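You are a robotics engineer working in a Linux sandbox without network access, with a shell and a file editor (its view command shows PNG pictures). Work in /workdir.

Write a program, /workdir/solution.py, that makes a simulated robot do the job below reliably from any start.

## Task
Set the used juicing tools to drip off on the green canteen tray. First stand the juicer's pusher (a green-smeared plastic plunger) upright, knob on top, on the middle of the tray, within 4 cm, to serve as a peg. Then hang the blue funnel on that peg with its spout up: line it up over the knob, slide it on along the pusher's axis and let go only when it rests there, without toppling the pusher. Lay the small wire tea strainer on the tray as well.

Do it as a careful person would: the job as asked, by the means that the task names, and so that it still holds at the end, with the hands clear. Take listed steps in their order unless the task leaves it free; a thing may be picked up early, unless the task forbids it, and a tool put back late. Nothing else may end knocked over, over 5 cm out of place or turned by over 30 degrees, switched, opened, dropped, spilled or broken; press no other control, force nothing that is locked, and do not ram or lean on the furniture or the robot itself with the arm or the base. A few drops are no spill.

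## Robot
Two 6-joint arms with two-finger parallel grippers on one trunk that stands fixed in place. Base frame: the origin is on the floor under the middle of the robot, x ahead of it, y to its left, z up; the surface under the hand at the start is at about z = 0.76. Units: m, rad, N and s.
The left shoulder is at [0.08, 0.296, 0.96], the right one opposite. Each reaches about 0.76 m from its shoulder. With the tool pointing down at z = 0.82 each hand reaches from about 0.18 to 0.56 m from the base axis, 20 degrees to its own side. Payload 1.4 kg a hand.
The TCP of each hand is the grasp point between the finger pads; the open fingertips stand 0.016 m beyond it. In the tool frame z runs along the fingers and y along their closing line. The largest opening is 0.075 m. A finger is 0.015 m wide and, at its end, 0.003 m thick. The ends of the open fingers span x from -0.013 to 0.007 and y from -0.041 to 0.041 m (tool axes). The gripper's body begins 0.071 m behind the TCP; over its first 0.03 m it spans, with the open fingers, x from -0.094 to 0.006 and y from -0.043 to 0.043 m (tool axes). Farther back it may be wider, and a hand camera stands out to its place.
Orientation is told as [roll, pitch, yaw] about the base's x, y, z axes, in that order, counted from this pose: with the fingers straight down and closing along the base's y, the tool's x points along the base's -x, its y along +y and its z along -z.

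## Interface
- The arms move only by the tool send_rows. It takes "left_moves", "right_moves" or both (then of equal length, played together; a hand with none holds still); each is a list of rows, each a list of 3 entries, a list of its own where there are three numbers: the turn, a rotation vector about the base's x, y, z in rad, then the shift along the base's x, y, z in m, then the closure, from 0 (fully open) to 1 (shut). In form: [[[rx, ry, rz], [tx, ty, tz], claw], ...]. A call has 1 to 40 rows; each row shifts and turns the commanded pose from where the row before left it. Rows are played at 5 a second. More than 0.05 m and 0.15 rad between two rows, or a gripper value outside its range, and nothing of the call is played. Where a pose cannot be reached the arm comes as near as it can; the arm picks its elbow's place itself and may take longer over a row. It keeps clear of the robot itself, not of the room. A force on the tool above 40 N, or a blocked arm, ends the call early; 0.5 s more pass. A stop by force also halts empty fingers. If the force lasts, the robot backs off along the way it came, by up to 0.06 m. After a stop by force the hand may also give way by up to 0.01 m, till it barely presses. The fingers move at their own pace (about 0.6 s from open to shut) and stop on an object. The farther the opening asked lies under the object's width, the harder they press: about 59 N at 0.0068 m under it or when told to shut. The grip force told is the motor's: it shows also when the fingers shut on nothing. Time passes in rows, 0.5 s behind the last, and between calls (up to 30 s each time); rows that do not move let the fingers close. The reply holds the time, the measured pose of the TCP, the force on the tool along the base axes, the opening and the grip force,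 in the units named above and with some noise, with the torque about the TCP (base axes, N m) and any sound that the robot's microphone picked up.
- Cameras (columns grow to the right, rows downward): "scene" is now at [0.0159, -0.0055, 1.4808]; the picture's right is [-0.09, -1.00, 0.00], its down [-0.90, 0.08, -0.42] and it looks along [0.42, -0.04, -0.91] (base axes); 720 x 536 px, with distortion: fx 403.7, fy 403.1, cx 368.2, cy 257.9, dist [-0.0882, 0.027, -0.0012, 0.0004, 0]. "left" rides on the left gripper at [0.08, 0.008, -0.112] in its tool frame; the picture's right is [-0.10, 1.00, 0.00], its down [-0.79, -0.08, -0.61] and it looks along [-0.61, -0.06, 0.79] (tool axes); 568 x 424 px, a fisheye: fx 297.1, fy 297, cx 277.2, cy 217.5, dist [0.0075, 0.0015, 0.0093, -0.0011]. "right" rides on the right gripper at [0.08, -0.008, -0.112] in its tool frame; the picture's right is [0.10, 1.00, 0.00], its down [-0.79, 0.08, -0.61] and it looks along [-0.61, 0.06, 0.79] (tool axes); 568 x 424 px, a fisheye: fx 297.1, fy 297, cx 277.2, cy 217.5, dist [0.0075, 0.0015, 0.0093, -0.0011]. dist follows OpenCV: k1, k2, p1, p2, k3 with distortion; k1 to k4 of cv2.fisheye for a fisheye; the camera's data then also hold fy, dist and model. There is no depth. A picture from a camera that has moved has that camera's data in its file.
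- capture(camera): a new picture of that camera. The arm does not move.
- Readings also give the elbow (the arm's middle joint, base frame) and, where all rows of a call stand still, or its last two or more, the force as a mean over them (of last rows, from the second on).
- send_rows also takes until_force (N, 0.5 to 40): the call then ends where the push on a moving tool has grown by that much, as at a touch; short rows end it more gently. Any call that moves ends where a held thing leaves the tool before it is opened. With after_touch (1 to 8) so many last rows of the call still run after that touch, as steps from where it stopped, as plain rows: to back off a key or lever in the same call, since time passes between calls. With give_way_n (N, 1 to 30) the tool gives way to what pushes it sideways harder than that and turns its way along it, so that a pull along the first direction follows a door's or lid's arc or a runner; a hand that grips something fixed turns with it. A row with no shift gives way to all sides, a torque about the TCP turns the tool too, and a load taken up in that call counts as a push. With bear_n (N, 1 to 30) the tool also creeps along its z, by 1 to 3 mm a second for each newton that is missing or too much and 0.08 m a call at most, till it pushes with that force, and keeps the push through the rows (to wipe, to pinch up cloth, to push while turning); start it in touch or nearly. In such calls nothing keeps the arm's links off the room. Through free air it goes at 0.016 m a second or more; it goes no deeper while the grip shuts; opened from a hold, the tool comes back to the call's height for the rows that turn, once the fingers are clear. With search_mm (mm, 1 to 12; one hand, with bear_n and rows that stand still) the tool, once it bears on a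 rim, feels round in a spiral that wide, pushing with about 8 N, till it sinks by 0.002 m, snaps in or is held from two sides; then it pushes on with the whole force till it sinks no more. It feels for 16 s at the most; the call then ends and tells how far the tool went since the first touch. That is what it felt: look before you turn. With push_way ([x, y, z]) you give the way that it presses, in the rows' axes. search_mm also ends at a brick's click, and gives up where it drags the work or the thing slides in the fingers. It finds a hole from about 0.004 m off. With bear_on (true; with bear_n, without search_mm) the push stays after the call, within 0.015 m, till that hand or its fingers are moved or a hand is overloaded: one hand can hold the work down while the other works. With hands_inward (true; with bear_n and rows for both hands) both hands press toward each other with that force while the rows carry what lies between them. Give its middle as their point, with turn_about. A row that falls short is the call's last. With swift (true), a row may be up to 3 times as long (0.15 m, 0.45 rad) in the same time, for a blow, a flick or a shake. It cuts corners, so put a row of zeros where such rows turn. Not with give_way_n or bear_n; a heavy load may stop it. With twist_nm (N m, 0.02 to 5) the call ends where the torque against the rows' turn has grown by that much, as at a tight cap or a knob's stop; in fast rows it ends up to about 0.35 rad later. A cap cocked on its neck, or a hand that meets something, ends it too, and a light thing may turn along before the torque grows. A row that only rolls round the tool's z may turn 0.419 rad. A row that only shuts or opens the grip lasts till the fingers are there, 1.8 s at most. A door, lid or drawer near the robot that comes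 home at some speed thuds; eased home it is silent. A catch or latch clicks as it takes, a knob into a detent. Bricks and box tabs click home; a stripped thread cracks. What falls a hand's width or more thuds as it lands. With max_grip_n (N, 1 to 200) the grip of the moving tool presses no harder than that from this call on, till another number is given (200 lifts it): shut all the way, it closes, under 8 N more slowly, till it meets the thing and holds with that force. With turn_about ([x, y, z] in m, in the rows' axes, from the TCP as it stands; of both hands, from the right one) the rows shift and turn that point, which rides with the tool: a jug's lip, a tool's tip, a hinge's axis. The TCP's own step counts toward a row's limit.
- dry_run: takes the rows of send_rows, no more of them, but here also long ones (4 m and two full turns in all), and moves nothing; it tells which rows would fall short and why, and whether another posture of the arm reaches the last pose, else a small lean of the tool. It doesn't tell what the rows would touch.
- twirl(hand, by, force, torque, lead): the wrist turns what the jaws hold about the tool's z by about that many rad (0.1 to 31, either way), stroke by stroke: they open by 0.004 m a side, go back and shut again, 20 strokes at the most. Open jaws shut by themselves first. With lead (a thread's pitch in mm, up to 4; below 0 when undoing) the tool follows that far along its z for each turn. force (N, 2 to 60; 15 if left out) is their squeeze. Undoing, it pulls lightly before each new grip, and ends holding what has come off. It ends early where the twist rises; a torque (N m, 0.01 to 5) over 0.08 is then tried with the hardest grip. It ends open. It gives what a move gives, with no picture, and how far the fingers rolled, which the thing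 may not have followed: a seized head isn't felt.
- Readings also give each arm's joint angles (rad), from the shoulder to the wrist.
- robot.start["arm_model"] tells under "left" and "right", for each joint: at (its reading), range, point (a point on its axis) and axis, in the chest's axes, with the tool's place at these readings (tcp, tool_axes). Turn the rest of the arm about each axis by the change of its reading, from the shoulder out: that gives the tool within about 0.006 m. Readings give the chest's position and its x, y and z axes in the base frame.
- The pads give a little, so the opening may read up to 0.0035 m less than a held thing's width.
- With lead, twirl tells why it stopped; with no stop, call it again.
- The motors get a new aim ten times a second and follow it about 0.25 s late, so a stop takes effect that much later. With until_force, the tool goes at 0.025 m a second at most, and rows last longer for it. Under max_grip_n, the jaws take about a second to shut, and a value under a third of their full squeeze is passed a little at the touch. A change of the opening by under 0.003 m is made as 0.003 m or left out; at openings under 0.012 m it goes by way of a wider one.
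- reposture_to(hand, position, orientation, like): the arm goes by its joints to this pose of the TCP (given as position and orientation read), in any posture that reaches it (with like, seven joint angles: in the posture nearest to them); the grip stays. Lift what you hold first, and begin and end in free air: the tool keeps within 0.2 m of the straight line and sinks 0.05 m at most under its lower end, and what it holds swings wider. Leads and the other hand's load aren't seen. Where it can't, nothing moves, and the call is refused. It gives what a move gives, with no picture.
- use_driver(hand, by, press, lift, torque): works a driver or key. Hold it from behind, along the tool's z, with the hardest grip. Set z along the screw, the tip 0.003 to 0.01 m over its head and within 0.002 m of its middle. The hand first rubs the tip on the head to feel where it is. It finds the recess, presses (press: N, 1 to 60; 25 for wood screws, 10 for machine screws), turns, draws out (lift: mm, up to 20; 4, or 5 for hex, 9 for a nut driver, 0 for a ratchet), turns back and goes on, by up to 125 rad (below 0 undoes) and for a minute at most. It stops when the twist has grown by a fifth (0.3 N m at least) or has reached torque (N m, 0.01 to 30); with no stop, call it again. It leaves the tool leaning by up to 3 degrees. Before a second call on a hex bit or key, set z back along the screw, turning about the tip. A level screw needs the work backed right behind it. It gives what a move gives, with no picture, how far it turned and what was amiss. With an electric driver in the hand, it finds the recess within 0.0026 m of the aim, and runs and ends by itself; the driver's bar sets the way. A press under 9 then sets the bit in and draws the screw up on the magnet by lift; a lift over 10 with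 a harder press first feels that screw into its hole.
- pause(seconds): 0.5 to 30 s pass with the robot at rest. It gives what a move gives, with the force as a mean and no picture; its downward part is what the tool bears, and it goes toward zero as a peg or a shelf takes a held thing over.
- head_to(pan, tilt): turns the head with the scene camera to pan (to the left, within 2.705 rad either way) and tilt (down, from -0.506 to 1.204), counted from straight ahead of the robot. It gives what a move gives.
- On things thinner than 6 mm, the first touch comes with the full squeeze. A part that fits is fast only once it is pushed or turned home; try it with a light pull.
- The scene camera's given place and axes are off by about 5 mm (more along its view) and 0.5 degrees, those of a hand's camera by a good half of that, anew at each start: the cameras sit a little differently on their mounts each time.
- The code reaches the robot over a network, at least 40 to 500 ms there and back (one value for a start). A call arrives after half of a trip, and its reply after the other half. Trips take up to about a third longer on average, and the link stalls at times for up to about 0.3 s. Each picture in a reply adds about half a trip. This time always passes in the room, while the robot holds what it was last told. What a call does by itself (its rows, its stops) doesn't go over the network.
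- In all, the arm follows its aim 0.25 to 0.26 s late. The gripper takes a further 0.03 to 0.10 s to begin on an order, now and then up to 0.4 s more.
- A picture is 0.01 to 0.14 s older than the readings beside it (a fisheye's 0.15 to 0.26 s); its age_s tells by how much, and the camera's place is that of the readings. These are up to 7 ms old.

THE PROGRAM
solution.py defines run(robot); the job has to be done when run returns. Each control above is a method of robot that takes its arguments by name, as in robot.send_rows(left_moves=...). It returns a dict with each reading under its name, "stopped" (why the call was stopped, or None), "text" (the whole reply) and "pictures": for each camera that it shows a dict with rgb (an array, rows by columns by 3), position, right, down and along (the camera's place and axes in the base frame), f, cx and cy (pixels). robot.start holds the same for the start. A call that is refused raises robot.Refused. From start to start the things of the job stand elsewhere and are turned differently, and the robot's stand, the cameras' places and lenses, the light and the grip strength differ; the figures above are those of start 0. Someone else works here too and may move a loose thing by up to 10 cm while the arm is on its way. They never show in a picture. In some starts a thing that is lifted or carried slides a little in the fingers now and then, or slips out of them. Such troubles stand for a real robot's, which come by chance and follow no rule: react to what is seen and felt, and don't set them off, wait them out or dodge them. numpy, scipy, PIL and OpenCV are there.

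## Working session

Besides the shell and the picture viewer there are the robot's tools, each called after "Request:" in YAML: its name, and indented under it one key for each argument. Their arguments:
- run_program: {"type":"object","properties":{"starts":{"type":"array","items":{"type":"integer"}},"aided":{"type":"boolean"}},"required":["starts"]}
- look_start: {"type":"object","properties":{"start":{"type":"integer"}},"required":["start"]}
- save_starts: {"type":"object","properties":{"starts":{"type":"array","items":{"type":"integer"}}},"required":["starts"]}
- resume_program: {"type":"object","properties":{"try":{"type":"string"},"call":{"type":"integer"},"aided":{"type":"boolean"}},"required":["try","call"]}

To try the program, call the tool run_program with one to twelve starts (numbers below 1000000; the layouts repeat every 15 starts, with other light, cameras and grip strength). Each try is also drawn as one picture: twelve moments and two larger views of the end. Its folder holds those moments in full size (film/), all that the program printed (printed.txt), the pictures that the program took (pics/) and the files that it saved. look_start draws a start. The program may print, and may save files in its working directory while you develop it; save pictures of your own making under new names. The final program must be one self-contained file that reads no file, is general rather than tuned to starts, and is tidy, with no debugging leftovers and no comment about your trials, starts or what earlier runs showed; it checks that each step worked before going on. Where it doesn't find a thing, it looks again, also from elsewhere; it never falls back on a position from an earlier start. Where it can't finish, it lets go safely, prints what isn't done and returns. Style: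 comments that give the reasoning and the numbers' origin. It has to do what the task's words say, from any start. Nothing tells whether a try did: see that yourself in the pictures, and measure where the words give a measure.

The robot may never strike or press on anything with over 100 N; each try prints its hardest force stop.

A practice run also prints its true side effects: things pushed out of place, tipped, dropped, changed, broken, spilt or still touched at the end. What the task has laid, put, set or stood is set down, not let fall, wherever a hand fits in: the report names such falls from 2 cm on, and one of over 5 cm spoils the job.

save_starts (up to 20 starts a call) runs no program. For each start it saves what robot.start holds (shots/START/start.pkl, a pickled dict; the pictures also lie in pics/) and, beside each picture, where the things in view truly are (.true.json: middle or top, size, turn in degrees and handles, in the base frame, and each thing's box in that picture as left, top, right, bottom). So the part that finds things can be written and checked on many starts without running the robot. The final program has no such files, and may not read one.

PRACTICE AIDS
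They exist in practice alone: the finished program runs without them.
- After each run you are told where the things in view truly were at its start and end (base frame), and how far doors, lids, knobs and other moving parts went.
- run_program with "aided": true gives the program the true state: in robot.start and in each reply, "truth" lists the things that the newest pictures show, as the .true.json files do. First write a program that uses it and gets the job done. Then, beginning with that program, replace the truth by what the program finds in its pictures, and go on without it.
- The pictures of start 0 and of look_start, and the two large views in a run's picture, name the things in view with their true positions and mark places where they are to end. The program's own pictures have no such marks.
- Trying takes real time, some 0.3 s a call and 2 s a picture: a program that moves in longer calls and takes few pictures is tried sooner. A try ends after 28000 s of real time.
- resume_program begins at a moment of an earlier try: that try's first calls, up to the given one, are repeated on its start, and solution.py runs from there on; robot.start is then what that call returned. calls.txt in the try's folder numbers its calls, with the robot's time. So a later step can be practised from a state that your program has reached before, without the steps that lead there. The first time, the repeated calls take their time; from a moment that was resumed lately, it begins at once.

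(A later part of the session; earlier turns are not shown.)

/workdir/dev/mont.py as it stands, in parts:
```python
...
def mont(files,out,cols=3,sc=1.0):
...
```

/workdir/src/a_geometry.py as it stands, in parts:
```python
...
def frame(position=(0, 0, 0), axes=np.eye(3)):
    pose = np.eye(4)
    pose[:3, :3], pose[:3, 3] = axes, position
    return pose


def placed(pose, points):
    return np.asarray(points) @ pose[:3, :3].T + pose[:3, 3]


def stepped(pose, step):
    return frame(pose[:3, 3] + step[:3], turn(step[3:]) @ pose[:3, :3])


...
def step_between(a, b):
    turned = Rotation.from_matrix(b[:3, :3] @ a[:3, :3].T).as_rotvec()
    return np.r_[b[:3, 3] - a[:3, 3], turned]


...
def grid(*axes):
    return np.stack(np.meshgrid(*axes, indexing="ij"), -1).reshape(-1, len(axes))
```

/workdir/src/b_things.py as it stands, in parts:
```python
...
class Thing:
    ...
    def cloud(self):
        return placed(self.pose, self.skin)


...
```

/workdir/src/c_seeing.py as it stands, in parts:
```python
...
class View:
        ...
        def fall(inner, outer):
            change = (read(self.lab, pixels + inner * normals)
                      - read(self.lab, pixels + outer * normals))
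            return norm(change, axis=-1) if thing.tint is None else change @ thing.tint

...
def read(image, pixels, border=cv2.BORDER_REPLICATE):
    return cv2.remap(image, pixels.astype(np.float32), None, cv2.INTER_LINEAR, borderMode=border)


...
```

```bash
cd /workdir && cat dev/explore_head.py dev/t2.py dev/mont.py; sed -n 1,200p solution.py | tail -60; python3 -c "
import pickle
s=pickle.load(open('shots/0/start.pkl','rb'))
print(s.keys())
import pprint; pprint.pprint(s['arm_model'])
print({k:v for k,v in s['pictures']['left'].items() if k!='rgb'})
"; cat shots/0/pics/000_scene.true.json | head -c 3000
```

```text
class Bot:
    def __init__(s,robot):
        s.r=robot; s.last=robot.start; s.log=[robot.start]
        s.cmd={h:[np.array(robot.start[h+'_position']),rpy2R(robot.start[h+'_orientation'])] for h in('left','right')}
        s.claw={'left':0.,'right':0.}
    def note(s,rep):
        s.log.append(rep)
        if 'left_position' in rep: s.last=rep
        return rep
    def pose(s,h): return np.array(s.last[h+'_position']),rpy2R(s.last[h+'_orientation'])
    def move(s,h,p=None,R=None,claw=None,step=0.03,hold=0,**kw):
        p0,R0_=s.cmd[h]; p=p0 if p is None else np.array(p,float); R=R0_ if R is None else R
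        if claw is not None: s.claw[h]=claw
        w=Rot.from_matrix(R@R0_.T).as_rotvec(); d=p-p0
        n=int(max(1,np.ceil(np.linalg.norm(d)/step),np.ceil(np.linalg.norm(w)/(step*3))))
        rows=[[list(w/n),list(d/n),s.claw[h]]]*n+[[[0,0,0],[0,0,0],s.claw[h]]]*hold
        for i in range(0,len(rows),40):
            rep=s.note(s.r.send_rows(**{h+'_moves':rows[i:i+40]},**kw))
        s.cmd[h]=[p,R]
        pm,Rm=s.pose(h)
        print(len(s.log)-1,h,'t',rep['t'],'to',p.round(3),'err mm',((pm-p)*1e3).round(1),'rot deg',np.degrees(Rot.from_matrix(Rm@R.T).as_rotvec()).round(1),'F',rep[h+'_ft_force'],'w',rep[h+'_grip_width'],rep['stopped'],list(rep.get('pictures',{})))
        return rep
    def cap(s,c): return s.note(s.r.capture(camera=c))
    def truth(s,n):
        for rep in s.log[::-1]:
            for t in rep.get('truth',[]) if not isinstance(rep.get('truth'),dict) else rep['truth'].get('things',[]):
                if t['name']==n: return t
    def save(s): pickle.dump(s.log,open('log.pkl','wb'))
exec(open('dev/t1.py').read().split("if __name__")[0])
from PIL import Image
rows=[]
for i in [0,2,3,6,9,13,8,4]:
    s=pickle.load(open(f'shots/{i}/start.pkl','rb')); T=truthposes(json.load(open(f'shots/{i}/pics/000_scene.true.json'))['things'])
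    v=View(s['pictures']['scene']); st=Strainer(T['strainer']); u=v.project(placed(st.pose,[.046,0,.02]))
    L=v.lab[...,0].copy(); e=np.abs(L-cv2.medianBlur(L,5))
    def cr(im): return cv2.resize(cv2.getRectSubPix(im,(140,70),tuple(map(float,u))),None,fx=3,fy=3,interpolation=cv2.INTER_CUBIC)
    g=lambda x:np.dstack([np.clip(x*255,0,255).astype(np.uint8)]*3)
    a=cr(s['pictures']['scene']['rgb']); b=a.copy()
    for p in (v.outline(st)[1]-u+[69.5,34.5]+.5)*3: b[int(p[1]),int(p[0])]=(255,0,0)
    rows.append(np.hstack([a,b,cr(g(Strainer.likeness(v))),cr(g(e/(e+1)))]))
Image.fromarray(np.vstack(rows)).save('dev/m.png')
import sys,glob
from PIL import Image, ImageDraw
def mont(files,out,cols=3,sc=1.0):
    ims=[]
    for f in files:
        im=Image.open(f).convert('RGB')
        if 'scene' not in f and 'film' not in f: im=im.rotate(180)
        im=im.resize((int(568*sc),int(424*sc)),Image.BICUBIC); ImageDraw.Draw(im).text((40,5),f[-22:],fill=(255,255,0)); ims.append(im)
    w,h=ims[0].size; W=Image.new('RGB',(w*cols,h*((len(ims)+cols-1)//cols)))
    for j,im in enumerate(ims): W.paste(im,(w*(j%cols),h*(j//cols)))
    W.save(out)
if __name__=='__main__':
    mont(sys.argv[3:],'dev/m.png',int(sys.argv[1]),float(sys.argv[2]))
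        s.cmd={h:[np.array(robot.start[h+'_position']),rpy2R(robot.start[h+'_orientation'])] for h in('left','right')}
        s.claw={'left':0.,'right':0.}
    def note(s,rep):
        s.log.append(rep)
        if 'left_position' in rep: s.last=rep
        return rep
    def pose(s,h): return np.array(s.last[h+'_position']),rpy2R(s.last[h+'_orientation'])
    def move(s,h,p=None,R=None,claw=None,step=0.03,hold=0,**kw):
        p0,R0_=s.cmd[h]; p=p0 if p is None else np.array(p,float); R=R0_ if R is None else R
        if claw is not None: s.claw[h]=claw
        w=Rot.from_matrix(R@R0_.T).as_rotvec(); d=p-p0
        n=int(max(1,np.ceil(np.linalg.norm(d)/step),np.ceil(np.linalg.norm(w)/(step*3))))
        rows=[[list(w/n),list(d/n),s.claw[h]]]*n+[[[0,0,0],[0,0,0],s.claw[h]]]*hold
        for i in range(0,len(rows),40):
            rep=s.note(s.r.send_rows(**{h+'_moves':rows[i:i+40]},**kw))
        s.cmd[h]=[p,R]
        pm,Rm=s.pose(h)
        print(len(s.log)-1,h,'t',rep['t'],'to',p.round(3),'err mm',((pm-p)*1e3).round(1),'rot deg',np.degrees(Rot.from_matrix(Rm@R.T).as_rotvec()).round(1),'F',rep[h+'_ft_force'],'w',rep[h+'_grip_width'],rep['stopped'],list(rep.get('pictures',{})))
        return rep
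    def cap(s,c): return s.note(s.r.capture(camera=c))
    def truth(s,n):
        for rep in s.log[::-1]:
            for t in rep.get('truth',[]) if not isinstance(rep.get('truth'),dict) else rep['truth'].get('things',[]):
                if t['name']==n: return t
    def save(s): pickle.dump(s.log,open('log.pkl','wb'))
def run(robot):
    b=Bot(robot); D=np.radians
    try:
        P=np.array(b.truth('juicer pusher')['centre']); F=np.array(b.truth('funnel')['centre']); T=np.array(b.truth('canteen tray')['centre']); S=np.array(b.truth('tea strainer')['centre'])
        def az(p): return np.arctan2(p[1]-.3,p[0]-.06)
        def go(p,lean,dyaw=0,cap=True,roll=0):
            b.move('left',p,toolR(az(p)+D(dyaw),D(lean),D(roll)),hold=2)
            if cap: b.cap('left')
        p=b.cmd['left'][0]
        b.move('right',[0.26,-0.23,1.0],toolR(D(20),D(30)))
        b.move('left',[p[0]-.02,p[1],1.05],toolR(0,D(30)))
        b.move('left',[.25,.33,1.07],toolR(0,D(25))); b.cap('scene'); b.cap('left')
        go([F[0]-.06,F[1]+.02,1.03],30)
        go([F[0]-.06,F[1]+.02,0.95],30)
        go([F[0]-.06,F[1]+.02,0.95],55)
        go([F[0]+.02,F[1]-.03,0.99],45)
        go([F[0]+.02,F[1]-.03,0.99],45,20)
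        go([F[0]+.02,F[1]-.03,0.99],45,-15)
        go([P[0]-.08,P[1]+.0,0.99],50)
        go([P[0]-.05,P[1]+.0,0.95],55)
        go([P[0]-.08,P[1]+.0,0.99],50)
        go([T[0]-.08,T[1]+.2,1.0],45)
        go([T[0]-.04,T[1]+.05,1.0],60)
        go([T[0]-.04,T[1]+.05,0.92],60)
        go([T[0]-.04,T[1]+.05,0.92],45)
        go([T[0]-.08,T[1]+.16,0.90],45,30)
        b.move('left',[.30,0.0,0.93],toolR(D(-10),D(45))); b.move('right',[0.25,-0.17,0.99],toolR(D(85),D(45)),hold=2); b.cap('right'); b.cap('scene')
        b.move('left',[.30,0.0,0.93],toolR(D(-10),D(45)),claw=1,hold=4); b.cap('right'); b.cap('left')
        b.move('left',[.30,0.0,0.93],toolR(D(-10),D(45)),claw=.5,hold=4);  b.cap('left')
        b.move('left',[.30,0.02,0.93],toolR(D(-70),D(45)),claw=0,hold=4); b.cap('right'); b.cap('scene')
        b.move('left',[.27,0.1,1.0],toolR(D(-70),D(25)))
        b.move('left',[S[0],S[1]+.03,.93],toolR(D(-90),D(10)),hold=2); b.cap('left')
        b.move('left',[S[0],S[1]+.03,.85],toolR(D(-90),D(10)),hold=2); b.cap('left')
        b.move('left',[S[0]-.03,S[1],.85],toolR(D(0),D(20)),hold=2); b.cap('left')
    finally: b.save()
dict_keys(['stopped', 'text', 't', 'left_position', 'left_orientation', 'left_ft_force', 'left_torque', 'left_grip_width', 'left_finger_force', 'left_joint angles', 'left_elbow', 'right_position', 'right_orientation', 'right_ft_force', 'right_torque', 'right_grip_width', 'right_finger_force', 'right_joint angles', 'right_elbow', 'chest position', 'chest axes', 'head pan, tilt', 'pictures', 'arm_model'])
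{'left': {'at': [0.21782, 0.8978, 0.0, 0.9046, 1.33518, 1.57341, 0.21206],
          'axis': [[0.0, 0.0, -1.0],
                   [0.2162, 0.9764, 0.0],
                   [0.0, 0.0, 0.0],
                   [0.2162, 0.9764, 0.0],
                   [0.2162, 0.9764, 0.0],
                   [0.9764, -0.2162, 0.0039],
                   [-0.0044, -0.0017, 1.0]],
          'point': [[0.06, 0.3, -0.0409],
                    [0.0795, 0.2957, 0.0],
                    [0.0795, 0.2957, 0.0],
                    [0.2811, 0.251, 0.1646],
                    [0.5274, 0.1965, 0.1667],
                    [0.5662, 0.1879, 0.0929],
                    [0.5278, 0.1965, 0.0574]],
          'range': [[-2.58309, 3.01942],
                    [-1.53589, 2.05949],
                    [0.0, 0.0],
                    [0.03491, 3.05433],
                    [-1.53589, 1.53589],
                    [0.03491, 3.10669],
                    [-2.05949, 2.05949]],
          'slides': [False, False, False, False, False, False, False],
          'tcp': [0.4844, 0.197, -0.0738],
          'tool_axes': [[-1.0, 0.0058, -0.0044],
                        [0.0058, 1.0, 0.0018],
                        [0.0044, 0.0017, -1.0]]},
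 'right': {'at': [-0.00454, 0.46705, 0.0, 1.62717, 1.04266, 1.56469, -0.00419],
           'axis': [[0.0, 0.0, 1.0],
                    [0.0045, 1.0, 0.0],
                    [0.0, 0.0, 0.0],
                    [0.0045, 1.0, 0.0],
                    [0.0045, 1.0, 0.0],
                    [-1.0, 0.0045, -0.0048],
                    [0.0048, 0.0061, -1.0]],
           'point': [[0.06, -0.3, -0.0409],
                     [0.08, -0.3001, 0.0],
                     [0.08, -0.3001, 0.0],
                     [0.1989, -0.3006, 0.2357],
                     [0.4411, -0.3017, 0.1652],
                     [0.4809, -0.3019, 0.0914],
                     [0.4416, -0.3015, 0.0559]],
           'range': [[-2.58309, 3.01942],
                     [-1.53589, 2.05949],
                     [0.0, 0.0],
                     [0.03491, 3.05433],
                     [-1.53589, 1.53589],
                     [0.03491, 3.10669],
                     [-2.05949, 2.05949]],
           'slides': [False, False, False, False, False, False, False],
           'tcp': [0.3982, -0.3007, -0.0753],
           'tool_axes': [[-1.0, 0.0003, -0.0048],
                         [0.0002, 1.0, 0.0061],
                         [0.0048, 0.0061, -1.0]]}}
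{'position': array([0.4034, 0.2051, 0.9974]), 'right': array([0.1031, 0.9947, 0.0018]), 'down': array([ 0.7842, -0.0823,  0.6151]), 'along': array([ 0.612 , -0.062 , -0.7884]), 'f': 297.1, 'cx': 277.2, 'cy': 217.5, 'fy': 297.0, 'dist': array([ 0.0075,  0.0015,  0.0093, -0.0011]), 'model': 'fisheye', 'age_s': 0.214}
{"time_s": 0.0, "things": [{"name": "juicer pusher", "centre": [0.542, 0.148, 0.833], "size": [0.07, 0.07, 0.146], "yaw": -156.0, "tilt": 0, "foot_top_z": [0.76, 0.906], "box": [243, 131, 286, 193]}, {"name": "serving tray", "top": [0.39, -0.14, 0.764], "size": [0.37, 0.26], "yaw": -90.0}, {"name": "funnel", "centre": [0.37, 0.17, 0.822], "size": [0.135, 0.115, 0.125], "yaw": -90.0, "tilt": 0, "foot_top_z": [0.76, 0.885], "box": [227, 223, 297, 286]}, {"name": "tea strainer", "centre": [0.243, 0.203, 0.784], "size": [0.184, 0.065, 0.047], "yaw": 95.0, "tilt": 0, "foot_top_z": [0.76, 0.807], "handles": [[0.247, 0.163, 0.774]], "box": [182, 300, 294, 342]}, {"name": "right juicer latch", "centre": [0.439, 0.283, 0.89], "handles": [[0.439, 0.283, 0.932]], "moves": "turns", "axis": [1.0, 0.0, 0.0], "pivot": [0.439, 0.284, 0.819], "now": 0.0, "shut_open": [0.0, 28.0], "box": [163, 171, 200, 224]}, {"name": "juicer strainer", "centre": [0.49, 0.361, 0.889], "size": [0.114, 0.111, 0.038], "yaw": -90.0, "tilt": 0, "foot_top_z": [0.87, 0.908]}, {"name": "juicer lid", "centre": [0.462, 0.367, 0.947], "size": [0.162, 0.254, 0.09], "yaw": -90.0, "tilt": 0, "foot_top_z": [0.902, 0.992], "box": [87, 117, 179, 232]}, {"name": "juicer", "centre": [0.484, 0.367, 0.835], "size": [0.155, 0.3, 0.15], "yaw": -90.0, "tilt": 0, "foot_top_z": [0.76, 0.91], "box": [142, 111, 207, 281]}, {"name": "juicer cord", "centre": [0.632, 0.269, 0.775], "corners": [[0.743, 0.24, 0.816], [0.512,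 0.296, 0.768], [0.512, 0.296, 0.768], [0.743, 0.24, 0.816]], "top_z": 0.818, "box": [204, 143, 234, 200]}, {"name": "canteen tray", "centre": [0.39, -0.14, 0.771], "size": [0.43, 0.32, 0.022], "yaw": -90.0, "tilt": 0, "foot_top_z": [0.76, 0.782], "box": [308, 160, 542, 318]}, {"name": "pulp lump", "centre": [0.358, 0.351, 0.795], "size": [0.026, 0.026, 0.018], "yaw": 160.0, "tilt": 9, "foot_top_z": [0.784, 0.806], "box": [153, 259, 167, 268]}, {"name": "pulp box", "centre": [0.356, 0.367, 0.805], "size": [0.068, 0.099, 0.072], "yaw": -90.0, "tilt": 0, "foot_top_z": [0.769, 0.841], "handles": [[0.317, 0.367, 0.807]], "box": [141, 260, 175, 288]}, {"name": "cup sealer", "centre": [0.352, -0.507, 0.97], "size": [0.249, 0.192, 0.42], "yaw": -90.0, "tilt": 0, "foot_top_z": [0.76, 1.18], "box": [534, 36, 750, 286]}, {"name": "sealer drawer", "centre": [0.316, -0.512, 0.822], "handles": [[0.222, -0.512, 0.793]], "moves": "slides", "axis": [-1.0, 0.0, 0.0], "now": 0.0, "shut_open": [0.0, 0.125], "box": [582, 259, 607, 285]}, {"name": "pulp lump", "centre": [0.355, 0.371, 0.792], "size": [0.026, 0.026, 0.018], "yaw": 99.0, "tilt": 20, "foot_top_z": [0.778, 0.806], "box": [146, 260, 159, 273]}, {"name": "plastic cup", "centre": [0.635, 0.014, 0.884], "size": [0.095, 0.095, 0.125], "yaw": 75.0, "tilt": 0, "foot_top_z": [0.821, 0.946], "box": [301, 62, 354, 138]}]}
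```

View /workdir/start0/pics/000_scene.png

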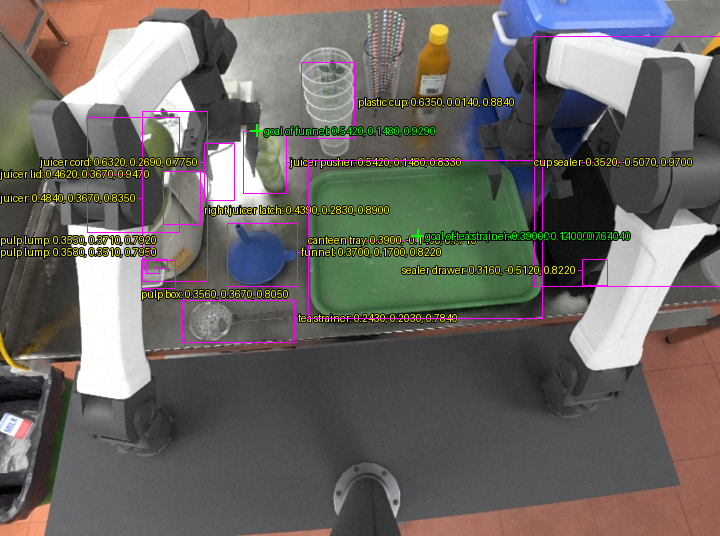

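```bash
cd /workdir && df -h . | tail -1; rm -f dev/V.pkl; ls runs/003_start3 runs/003_start3/pics | head -40; python3 dev/mont.py 3 1.0 runs/003_start3/pics/*_scene.png runs/003_start3/pics/00[0-9]_left.png | tail -1; cat dev/fit5.py
```

```text
/dev/vda        252G  1.7G   80G   3% /
runs/003_start3:
calls.txt
film
film.png
log.pkl
pics
printed.txt
solution.py

runs/003_start3/pics:
000_left.json
000_left.png
000_right.json
000_right.png
000_scene.json
000_scene.png
005_scene.json
005_scene.png
006_left.json
006_left.png
008_left.json
008_left.png
011_left.json
011_left.png
013_left.json
013_left.png
016_left.json
016_left.png
018_left.json
018_left.png
021_left.json
021_left.png
023_left.json
023_left.png
026_left.json
026_left.png
028_left.json
028_left.png
031_left.json
031_left.png
exec(open('dev/fit1.py').read().split("if __name__")[0])
PUSH=np.array([(0,0),(.022,0),(.023,.0015),(.0255,.1085),(.035,.1085),(.035,.1165),(.0137,.1215),(.0137,.1366),(.0162,.142),(.0162,.1445),(.0136,.146),(0,.146)])
FUN=np.array([(0,0),(.0575,0),(.0575,.005),(.0084,.0714),(.0058,.125),(0,.125)])
tray_outline.__defaults__=(.16,.215,.052,.0193,.008)
out=[]
for run,ids in(('runs/003_start3',(48,50,52)),('runs/003_start11',(48,50,52))):
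  L=pickle.load(open(run+'/log.pkl','rb')); W=things(L[0]['truth'])
  for i in ids:
    t=[t for t in L[i]['truth'] if t['name']=='tea strainer'][0]
    c=Cam(L[i]['pictures']['left']); x,res=campose(c,W); c=moved(c,x)
    a=np.radians(t['yaw']); e=-np.array([np.cos(a),np.sin(a),0]); n=np.array([-e[1],e[0],0]); al=np.arctan(.24)
    o=np.r_[t['centre'][:2],.774+.04*.24]; eu=e*np.cos(al)-[0,0,np.sin(al)]
    U,Vv=np.meshgrid(np.arange(-.105,.105,.00025),np.arange(-.04,.04,.00025))
    q=c.proj(o+U[...,None]*eu+Vv[...,None]*n).astype(np.float32); im=cv2.remap(c.rgb,q[...,0],q[...,1],cv2.INTER_CUBIC)
    for u in range(-100,101,10): cv2.line(im,((u+105)*4,0),((u+105)*4,8),(255,0,0)); cv2.putText(im,str(u),((u+105)*4-10,20),0,.35,(255,0,0))
    for u in range(-30,31,10): cv2.line(im,(0,(u+40)*4),(8,(u+40)*4),(255,0,0))
    out.append(im)
Image.fromarray(np.hstack([np.vstack(out[:3]),np.vstack(out[3:])])).save('dev/m.png')
```

View /workdir/dev/m.png

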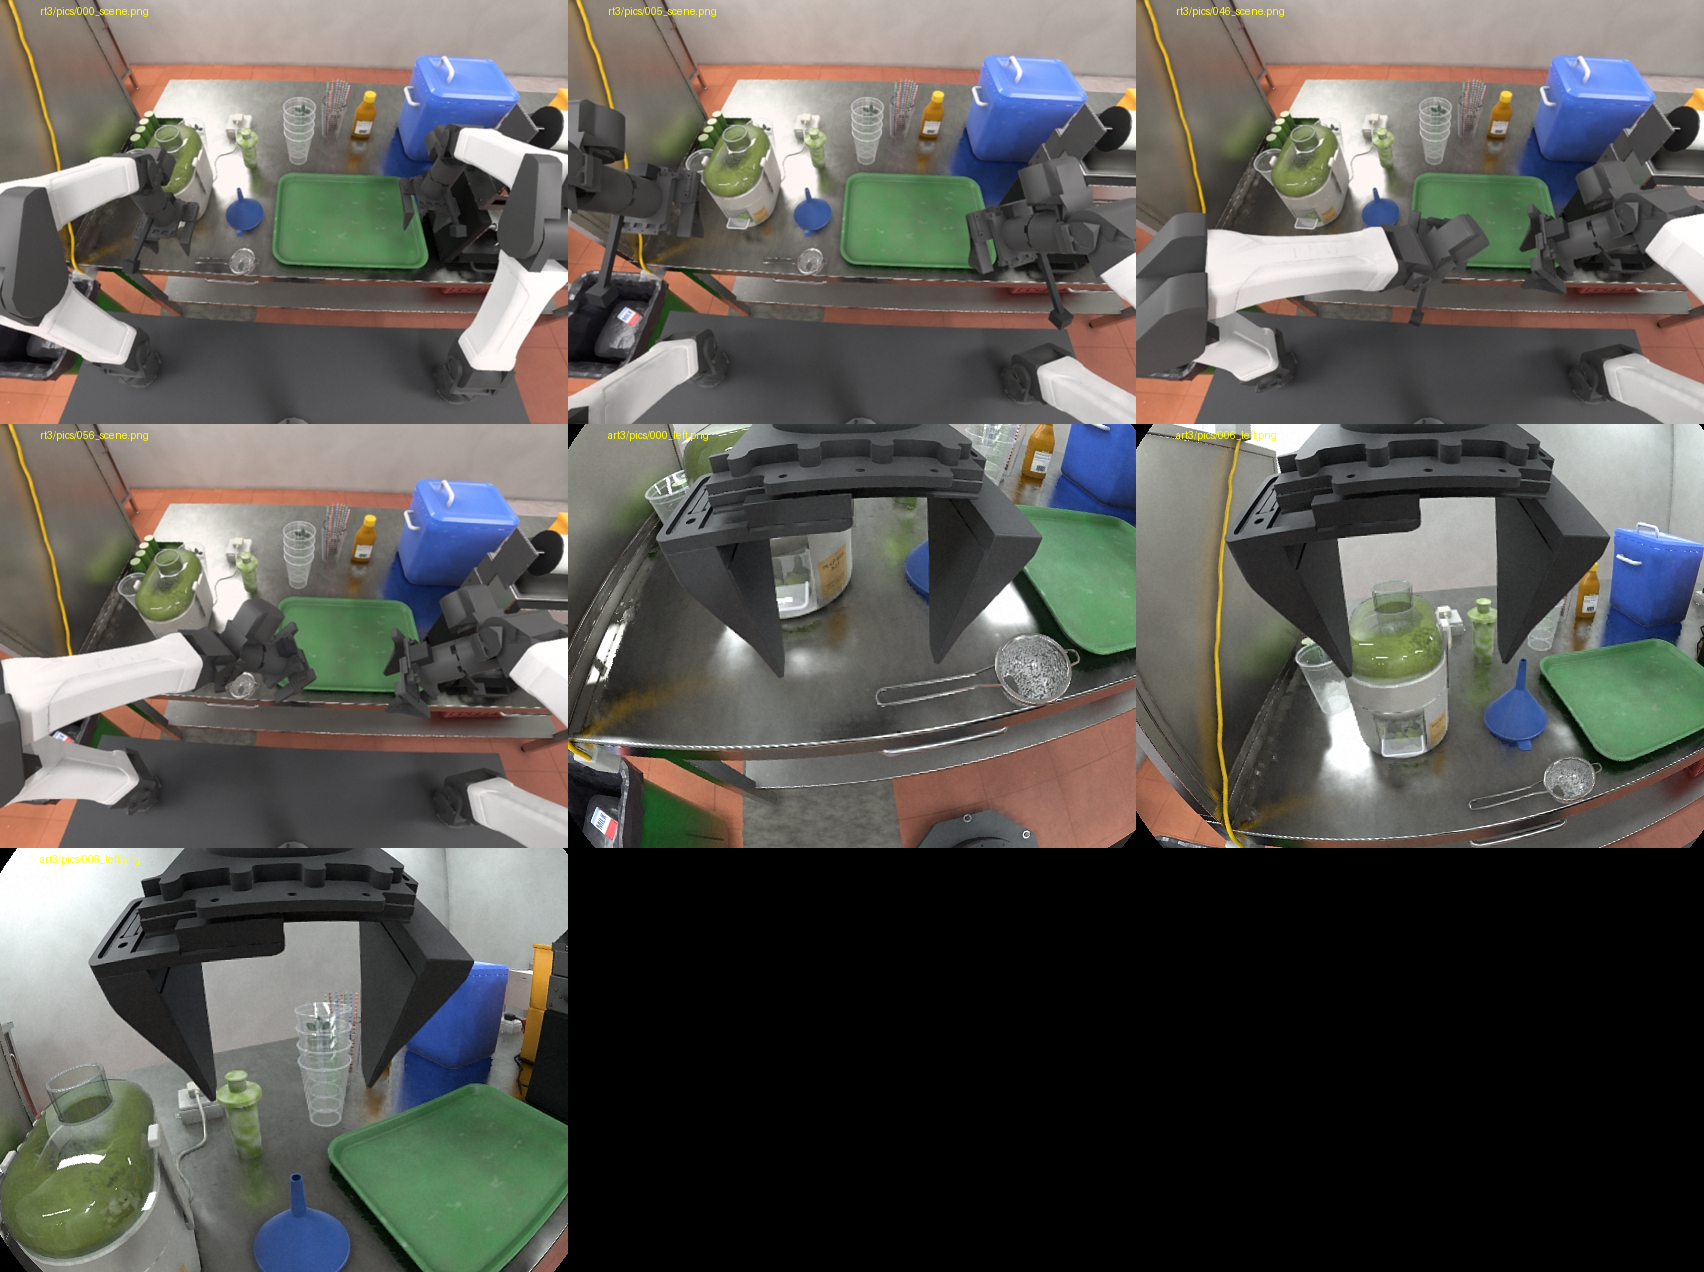

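```bash
cd /workdir && python3 - <<'E'
import sys; sys.path.insert(0,'dev')
from mont import mont
mont(['runs/003_start3/pics/%03d_left.png'%i for i in (48,50,52)]+['runs/003_start11/pics/%03d_left.png'%i for i in (48,50,52)],'dev/c.png',3,1.0)
E
cat runs/003_start3/calls.txt | head -12
```

```text
1 2.2 s send_rows
2 4.3 s send_rows
3 5.7 s send_rows
4 6.2 s capture
5 6.9 s capture
6 10.1 s send_rows
7 10.5 s capture
8 12.8 s send_rows
9 13.2 s capture
10 15.7 s send_rows
11 16.1 s capture
12 18.4 s send_rowsTraceback (most recent call last):
  File "<stdin>", line 3, in <module>
  File "/workdir/dev/mont.py", line 6, in mont
    im=Image.open(f).convert('RGB')
       ~~~~~~~~~~^^^
    fp = builtins.open(filename, "rb")
FileNotFoundError: [Errno 2] No such file or directory: 'runs/003_start3/pics/048_left.png'
```

View /workdir/dev/c.png

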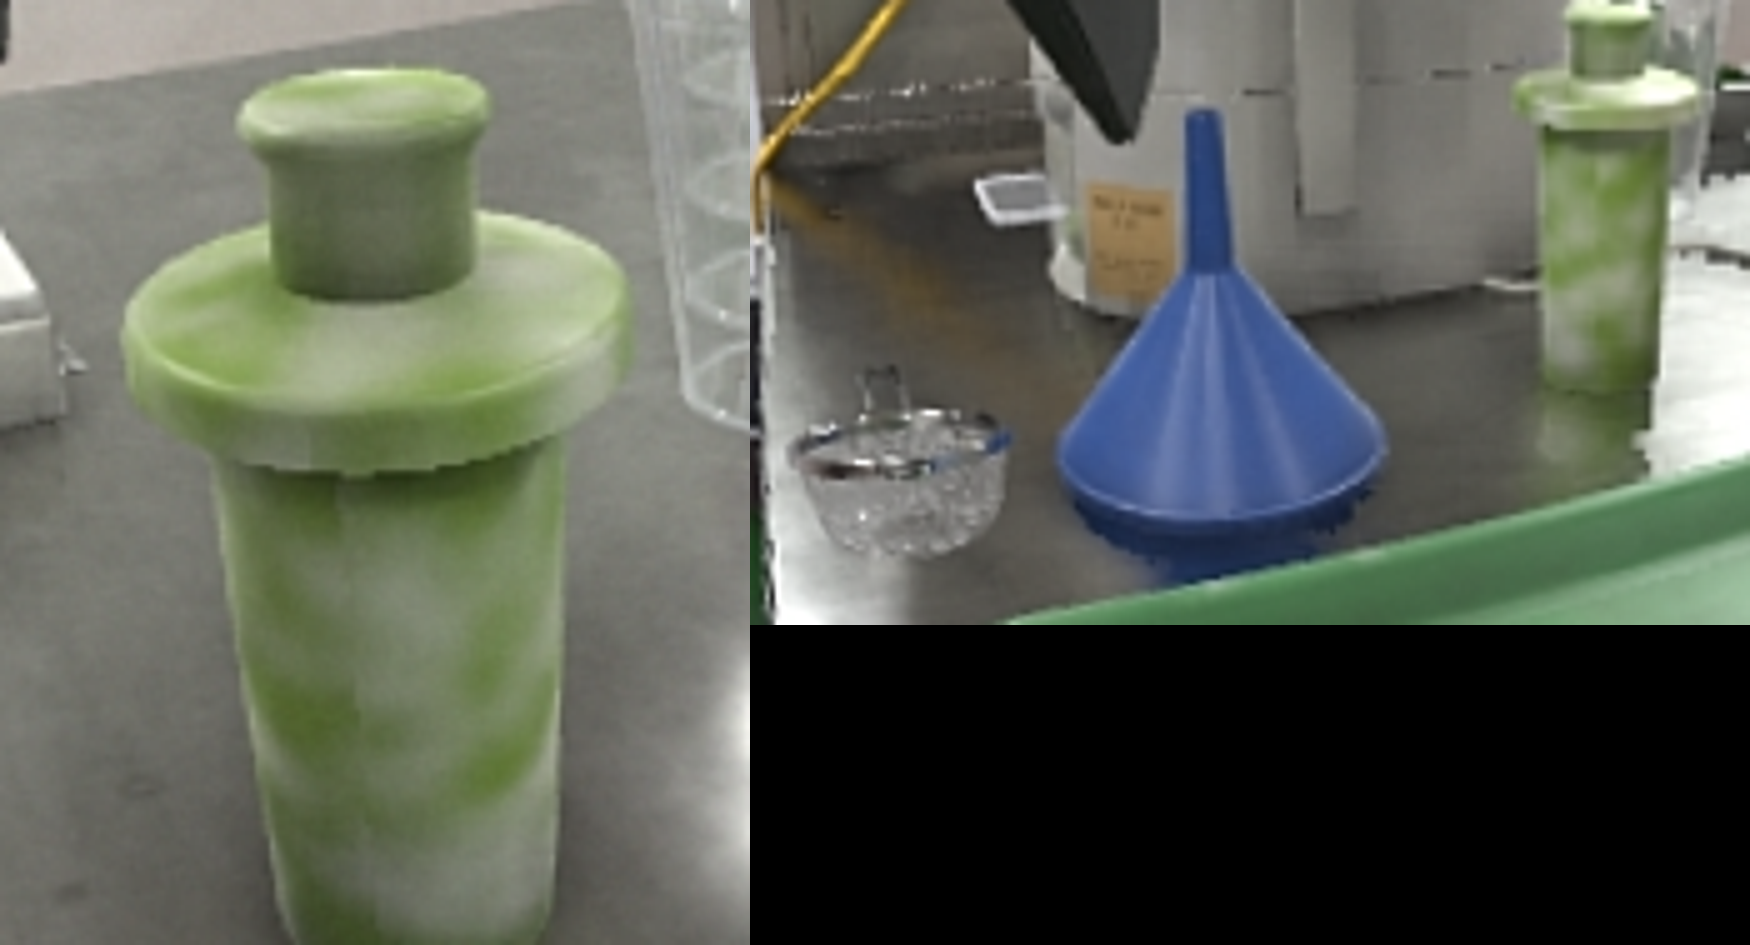

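```bash
cd /workdir && cat > src/d_planning.py <<'E'
# ---------------------------------------------------------------------------------------------
# Planning: which poses the arm reaches, and how near it comes to other things

def hand_balls(opening):
    """The gripper as balls (x, y, z, radius) in the tool frame, after its given measures."""
    balls = [(0.088, 0, -0.12, 0.026), (0.05, 0, -0.125, 0.016), (0.02, 0, -0.13, 0.016),  # camera
             (-0.044, 0, -0.125, 0.042), (-0.044, 0, -0.167, 0.042)]                    # motors
    for side in (1, -1):
        balls += [(x, side * 0.025, -0.092, 0.026) for x in (-0.07, -0.044, -0.018)]
        finger = [(-0.002, 0.002, 0.012, 0.004), (-0.008, 0.002, 0.003, 0.006),
                  (0.004, 0.002, 0.009, 0.005), (0.002, 0.003, -0.005, 0.007),
                  (-0.016, 0.003, -0.009, 0.007), (-0.001, 0.005, -0.022, 0.01),
                  (-0.025, 0.003, -0.024, 0.01), (-0.008, 0.009, -0.048, 0.017),
                  (-0.04, 0.006, -0.05, 0.017)]
        balls += [(x, side * (y + opening / 2), z, r) for x, y, z, r in finger]
    return np.array(balls)


class Arm:
    """Joint 1 turns an upright plane and joints 2 to 4 swing in it.  The axes of joints 5 and 6
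    meet in the wrist, which lies in that plane too, so a pose gives the posture directly."""

    def __init__(self, start, side):
        model, chest = start["arm_model"][side], np.array(start["chest position"])
        real = [0, 1, 3, 4, 5, 6]       # the third of the seven joints is a dummy
        points, axis = np.array(model["point"])[real] + chest, np.array(model["axis"][6])
        tool = frame(model["tcp"] + chest, np.transpose(model["tool_axes"]))
        wrist = points[5] + axis * ((points[4] - points[5]) @ axis)
        self.base = np.r_[points[0, :2], points[1, 2]]
        self.lengths = norm(np.diff([self.base, *points[1:4], wrist], axis=0), axis=1)
        self.wrist = placed(inv(tool), wrist)
        ranges, at = np.array(model["range"])[real[1:]], np.array(model["at"])[real[1:]]
        self.half_ranges = np.diff(ranges)[:, 0] / 2
        self.centres = self.posture(tool[None])[1][0] + ranges.mean(1) - at
        self.centres[3:] = 0            # the wrist's joints turn equally far either way

    def posture(self, poses):
        """Shoulder, elbow, joint 4 and wrist; the angles of joints 2 to 6; the reach to spare."""
        offset, upper, fore, neck = self.lengths
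        x, _, z, wrist = np.moveaxis(poses[:, :3] @ frame(self.wrist), -1, 0)
        out = (wrist - self.base) * [1, 1, 0]
        out /= norm(out, axis=1)[:, None]

        def way(dip):
            return out * np.cos(dip)[:, None] - UP * np.sin(dip)[:, None]

        def dip_of(vector):
            return np.arctan2(-vector[:, 2], (vector * out).sum(1))

        shoulder, knuckle = self.base + offset * out, wrist - neck * way(dip_of(z))
        span = norm(knuckle - shoulder, axis=1)
        bend = np.arccos(np.clip((span ** 2 - upper ** 2 - fore ** 2) / (2 * upper * fore), -1, 1))
        dip = dip_of(knuckle - shoulder) - np.arctan2(fore * np.sin(bend),
                                                      upper + fore * np.cos(bend))
        swing = np.arcsin(np.clip(np.cross(out, z)[:, 2], -1, 1))
        roll = np.arccos(np.clip((x * way(dip_of(z) + np.pi / 2)).sum(1), -1, 1))
        return (np.stack([shoulder, shoulder + upper * way(dip), knuckle, wrist], 1),
                np.c_[dip, bend, dip_of(z) - dip - bend, swing, roll], upper + fore - span)

    def links(self, poses):
        """The links as balls, and the reach to spare (m; a joint's 0.1 rad counts as 0.01)."""
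        joints, angles, spare = self.posture(poses)
        free = self.half_ranges - np.abs(angles - self.centres)
        shares = np.array([0.25, 0.5, 0.75, 1])[:, None, None]
        centres = joints[:, None, :-1] + shares * np.diff(joints, axis=1)[:, None]
        centres = centres.reshape(len(poses), -1, 3)
        radii = np.full((*centres.shape[:2], 1), 0.045)     # the links are under 0.09 m thick
        return np.dstack([centres, radii]), np.minimum(spare, 0.1 * free.min(1))


class Room:
    """What has to be kept clear of: upright boxes (two corners each) and clouds of points."""

    def __init__(self, boxes, things):
        self.boxes = np.array(boxes)
        self.tree = cKDTree(np.concatenate([thing.cloud() for thing in things]))

    def gaps(self, balls):
        """For each row of balls the narrowest gap to anything but the counter."""
        centres = balls[..., None, :3]
        outside = np.maximum(self.boxes[:, 0] - centres, centres - self.boxes[:, 1])
        to_boxes = norm(np.maximum(outside, 0), axis=-1).min(-1)
        to_clouds = self.tree.query(balls[..., :3], distance_upper_bound=0.1)[0]
        return (np.minimum(to_boxes, to_clouds) - balls[..., 3]).min(-1)


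def find_route(start, goal, passable, carrying):
    """The cheapest way start - via - via - goal whose legs are all passable, or None.

    Rising costs much while a thing is carried: the lower it is, the less it can fall.
    """
    def cost(a, b):
        step = step_between(a, b)
        return norm(step[:3]) + 0.1 * norm(step[3:]) + 20 * carrying * norm(step[:2]) * max(
            a[2, 3] + b[2, 3] - 2 * min(start[2, 3], goal[2, 3]), 0) / 2

    def vias(end):
        level = np.cross(end[:3, 2] - 0.1 * end[:3, 0], UP)
        poses = [stepped(end, np.r_[shift, lean * level / norm(level)]) for lean in (0, 20 * DEG)
                 for shift in grid([0, -0.05, -0.11], [0, 0.05, -0.05], [0, 0.03, 0.07, 0.12, 0.17])]
        return [pose for pose in poses if passable(end, pose)]

    if passable(start, goal) and not carrying:
        return [goal]
    firsts, lasts = vias(start), vias(goal)
    routes = sorted(([a, b] for a in firsts for b in lasts),
                    key=lambda r: cost(start, r[0]) + cost(*r) + cost(r[1], goal))
    return next((route + [goal] for route in routes if passable(*route)), None)


E
cat > dev/t3.py <<'E'
import pickle,sys
for f in 'a_geometry b_things c_seeing d_planning'.split(): exec(open(f'src/{f}.py').read())
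L=pickle.load(open('runs/003_start3/log.pkl','rb'))
for side in('left','right'):
  A=Arm(L[0],side); print(A.lengths,A.wrist,A.centres,A.half_ranges)
  for r in L[::5]:
    if side+'_position' not in r: continue
    p=frame(r[side+'_position'],Rotation.from_euler('xyz',r[side+'_orientation']).as_matrix()@np.diag([-1.,1,-1]))
    J,a,s=A.posture(p[None]); q=np.array(r[side+'_joint angles'])[[1,3,4,5,6]]; rg=np.array(L[0]['arm_model'][side]['range'])[[1,3,4,5,6]].mean(1)
    print((np.abs(a[0]-A.centres)-np.abs(q-rg)).round(3),(J[0,1]-r[side+'_elbow']).round(3),A.links(p[None])[1].round(3))
E
python3 dev/t3.py
```

```text
[0.02       0.26399375 0.25224153 0.07394591] [-4.39571682e-02 -1.24567091e-05 -1.66305862e-01] [-1.30908371  1.30484474  0.23987398  0.          0.        ] [1.79769 1.50971 1.53589 1.53589 2.05949]
[ 0.001  0.     0.    -0.     0.001] [-0.    -0.    -0.001] [0.06]
[-0.    -0.    -0.    -0.001 -0.001] [ 0.001  0.    -0.   ] [0.069]
[ 0.001  0.001 -0.001  0.002  0.   ] [-0.001 -0.     0.   ] [0.068]
[0.    0.001 0.    0.001 0.001] [-0.    -0.001 -0.   ] [0.092]
[ 0.001 -0.001  0.001 -0.001 -0.001] [0. 0. 0.] [0.096]
[0.02000025 0.26403738 0.25224205 0.07397749] [-4.39894876e-02 -1.27779832e-05 -1.66325373e-01] [-1.30898767  1.30480724  0.23985506  0.          0.        ] [1.79769 1.50971 1.53589 1.53589 2.05949]
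[-0.    -0.     0.     0.     0.001] [-0.     0.001 -0.   ] [0.049]
[-0.003 -0.003  0.002  0.001  0.001] [ 0.  0. -0.] [0.055]
[-0.001 -0.     0.001  0.001  0.001] [ 0.  0. -0.] [0.055]
[ 0.    -0.001  0.002 -0.    -0.001] [-0.    -0.    -0.001] [0.055]
[ 0.    -0.    -0.001 -0.    -0.002] [ 0. -0. -0.] [0.049]
```

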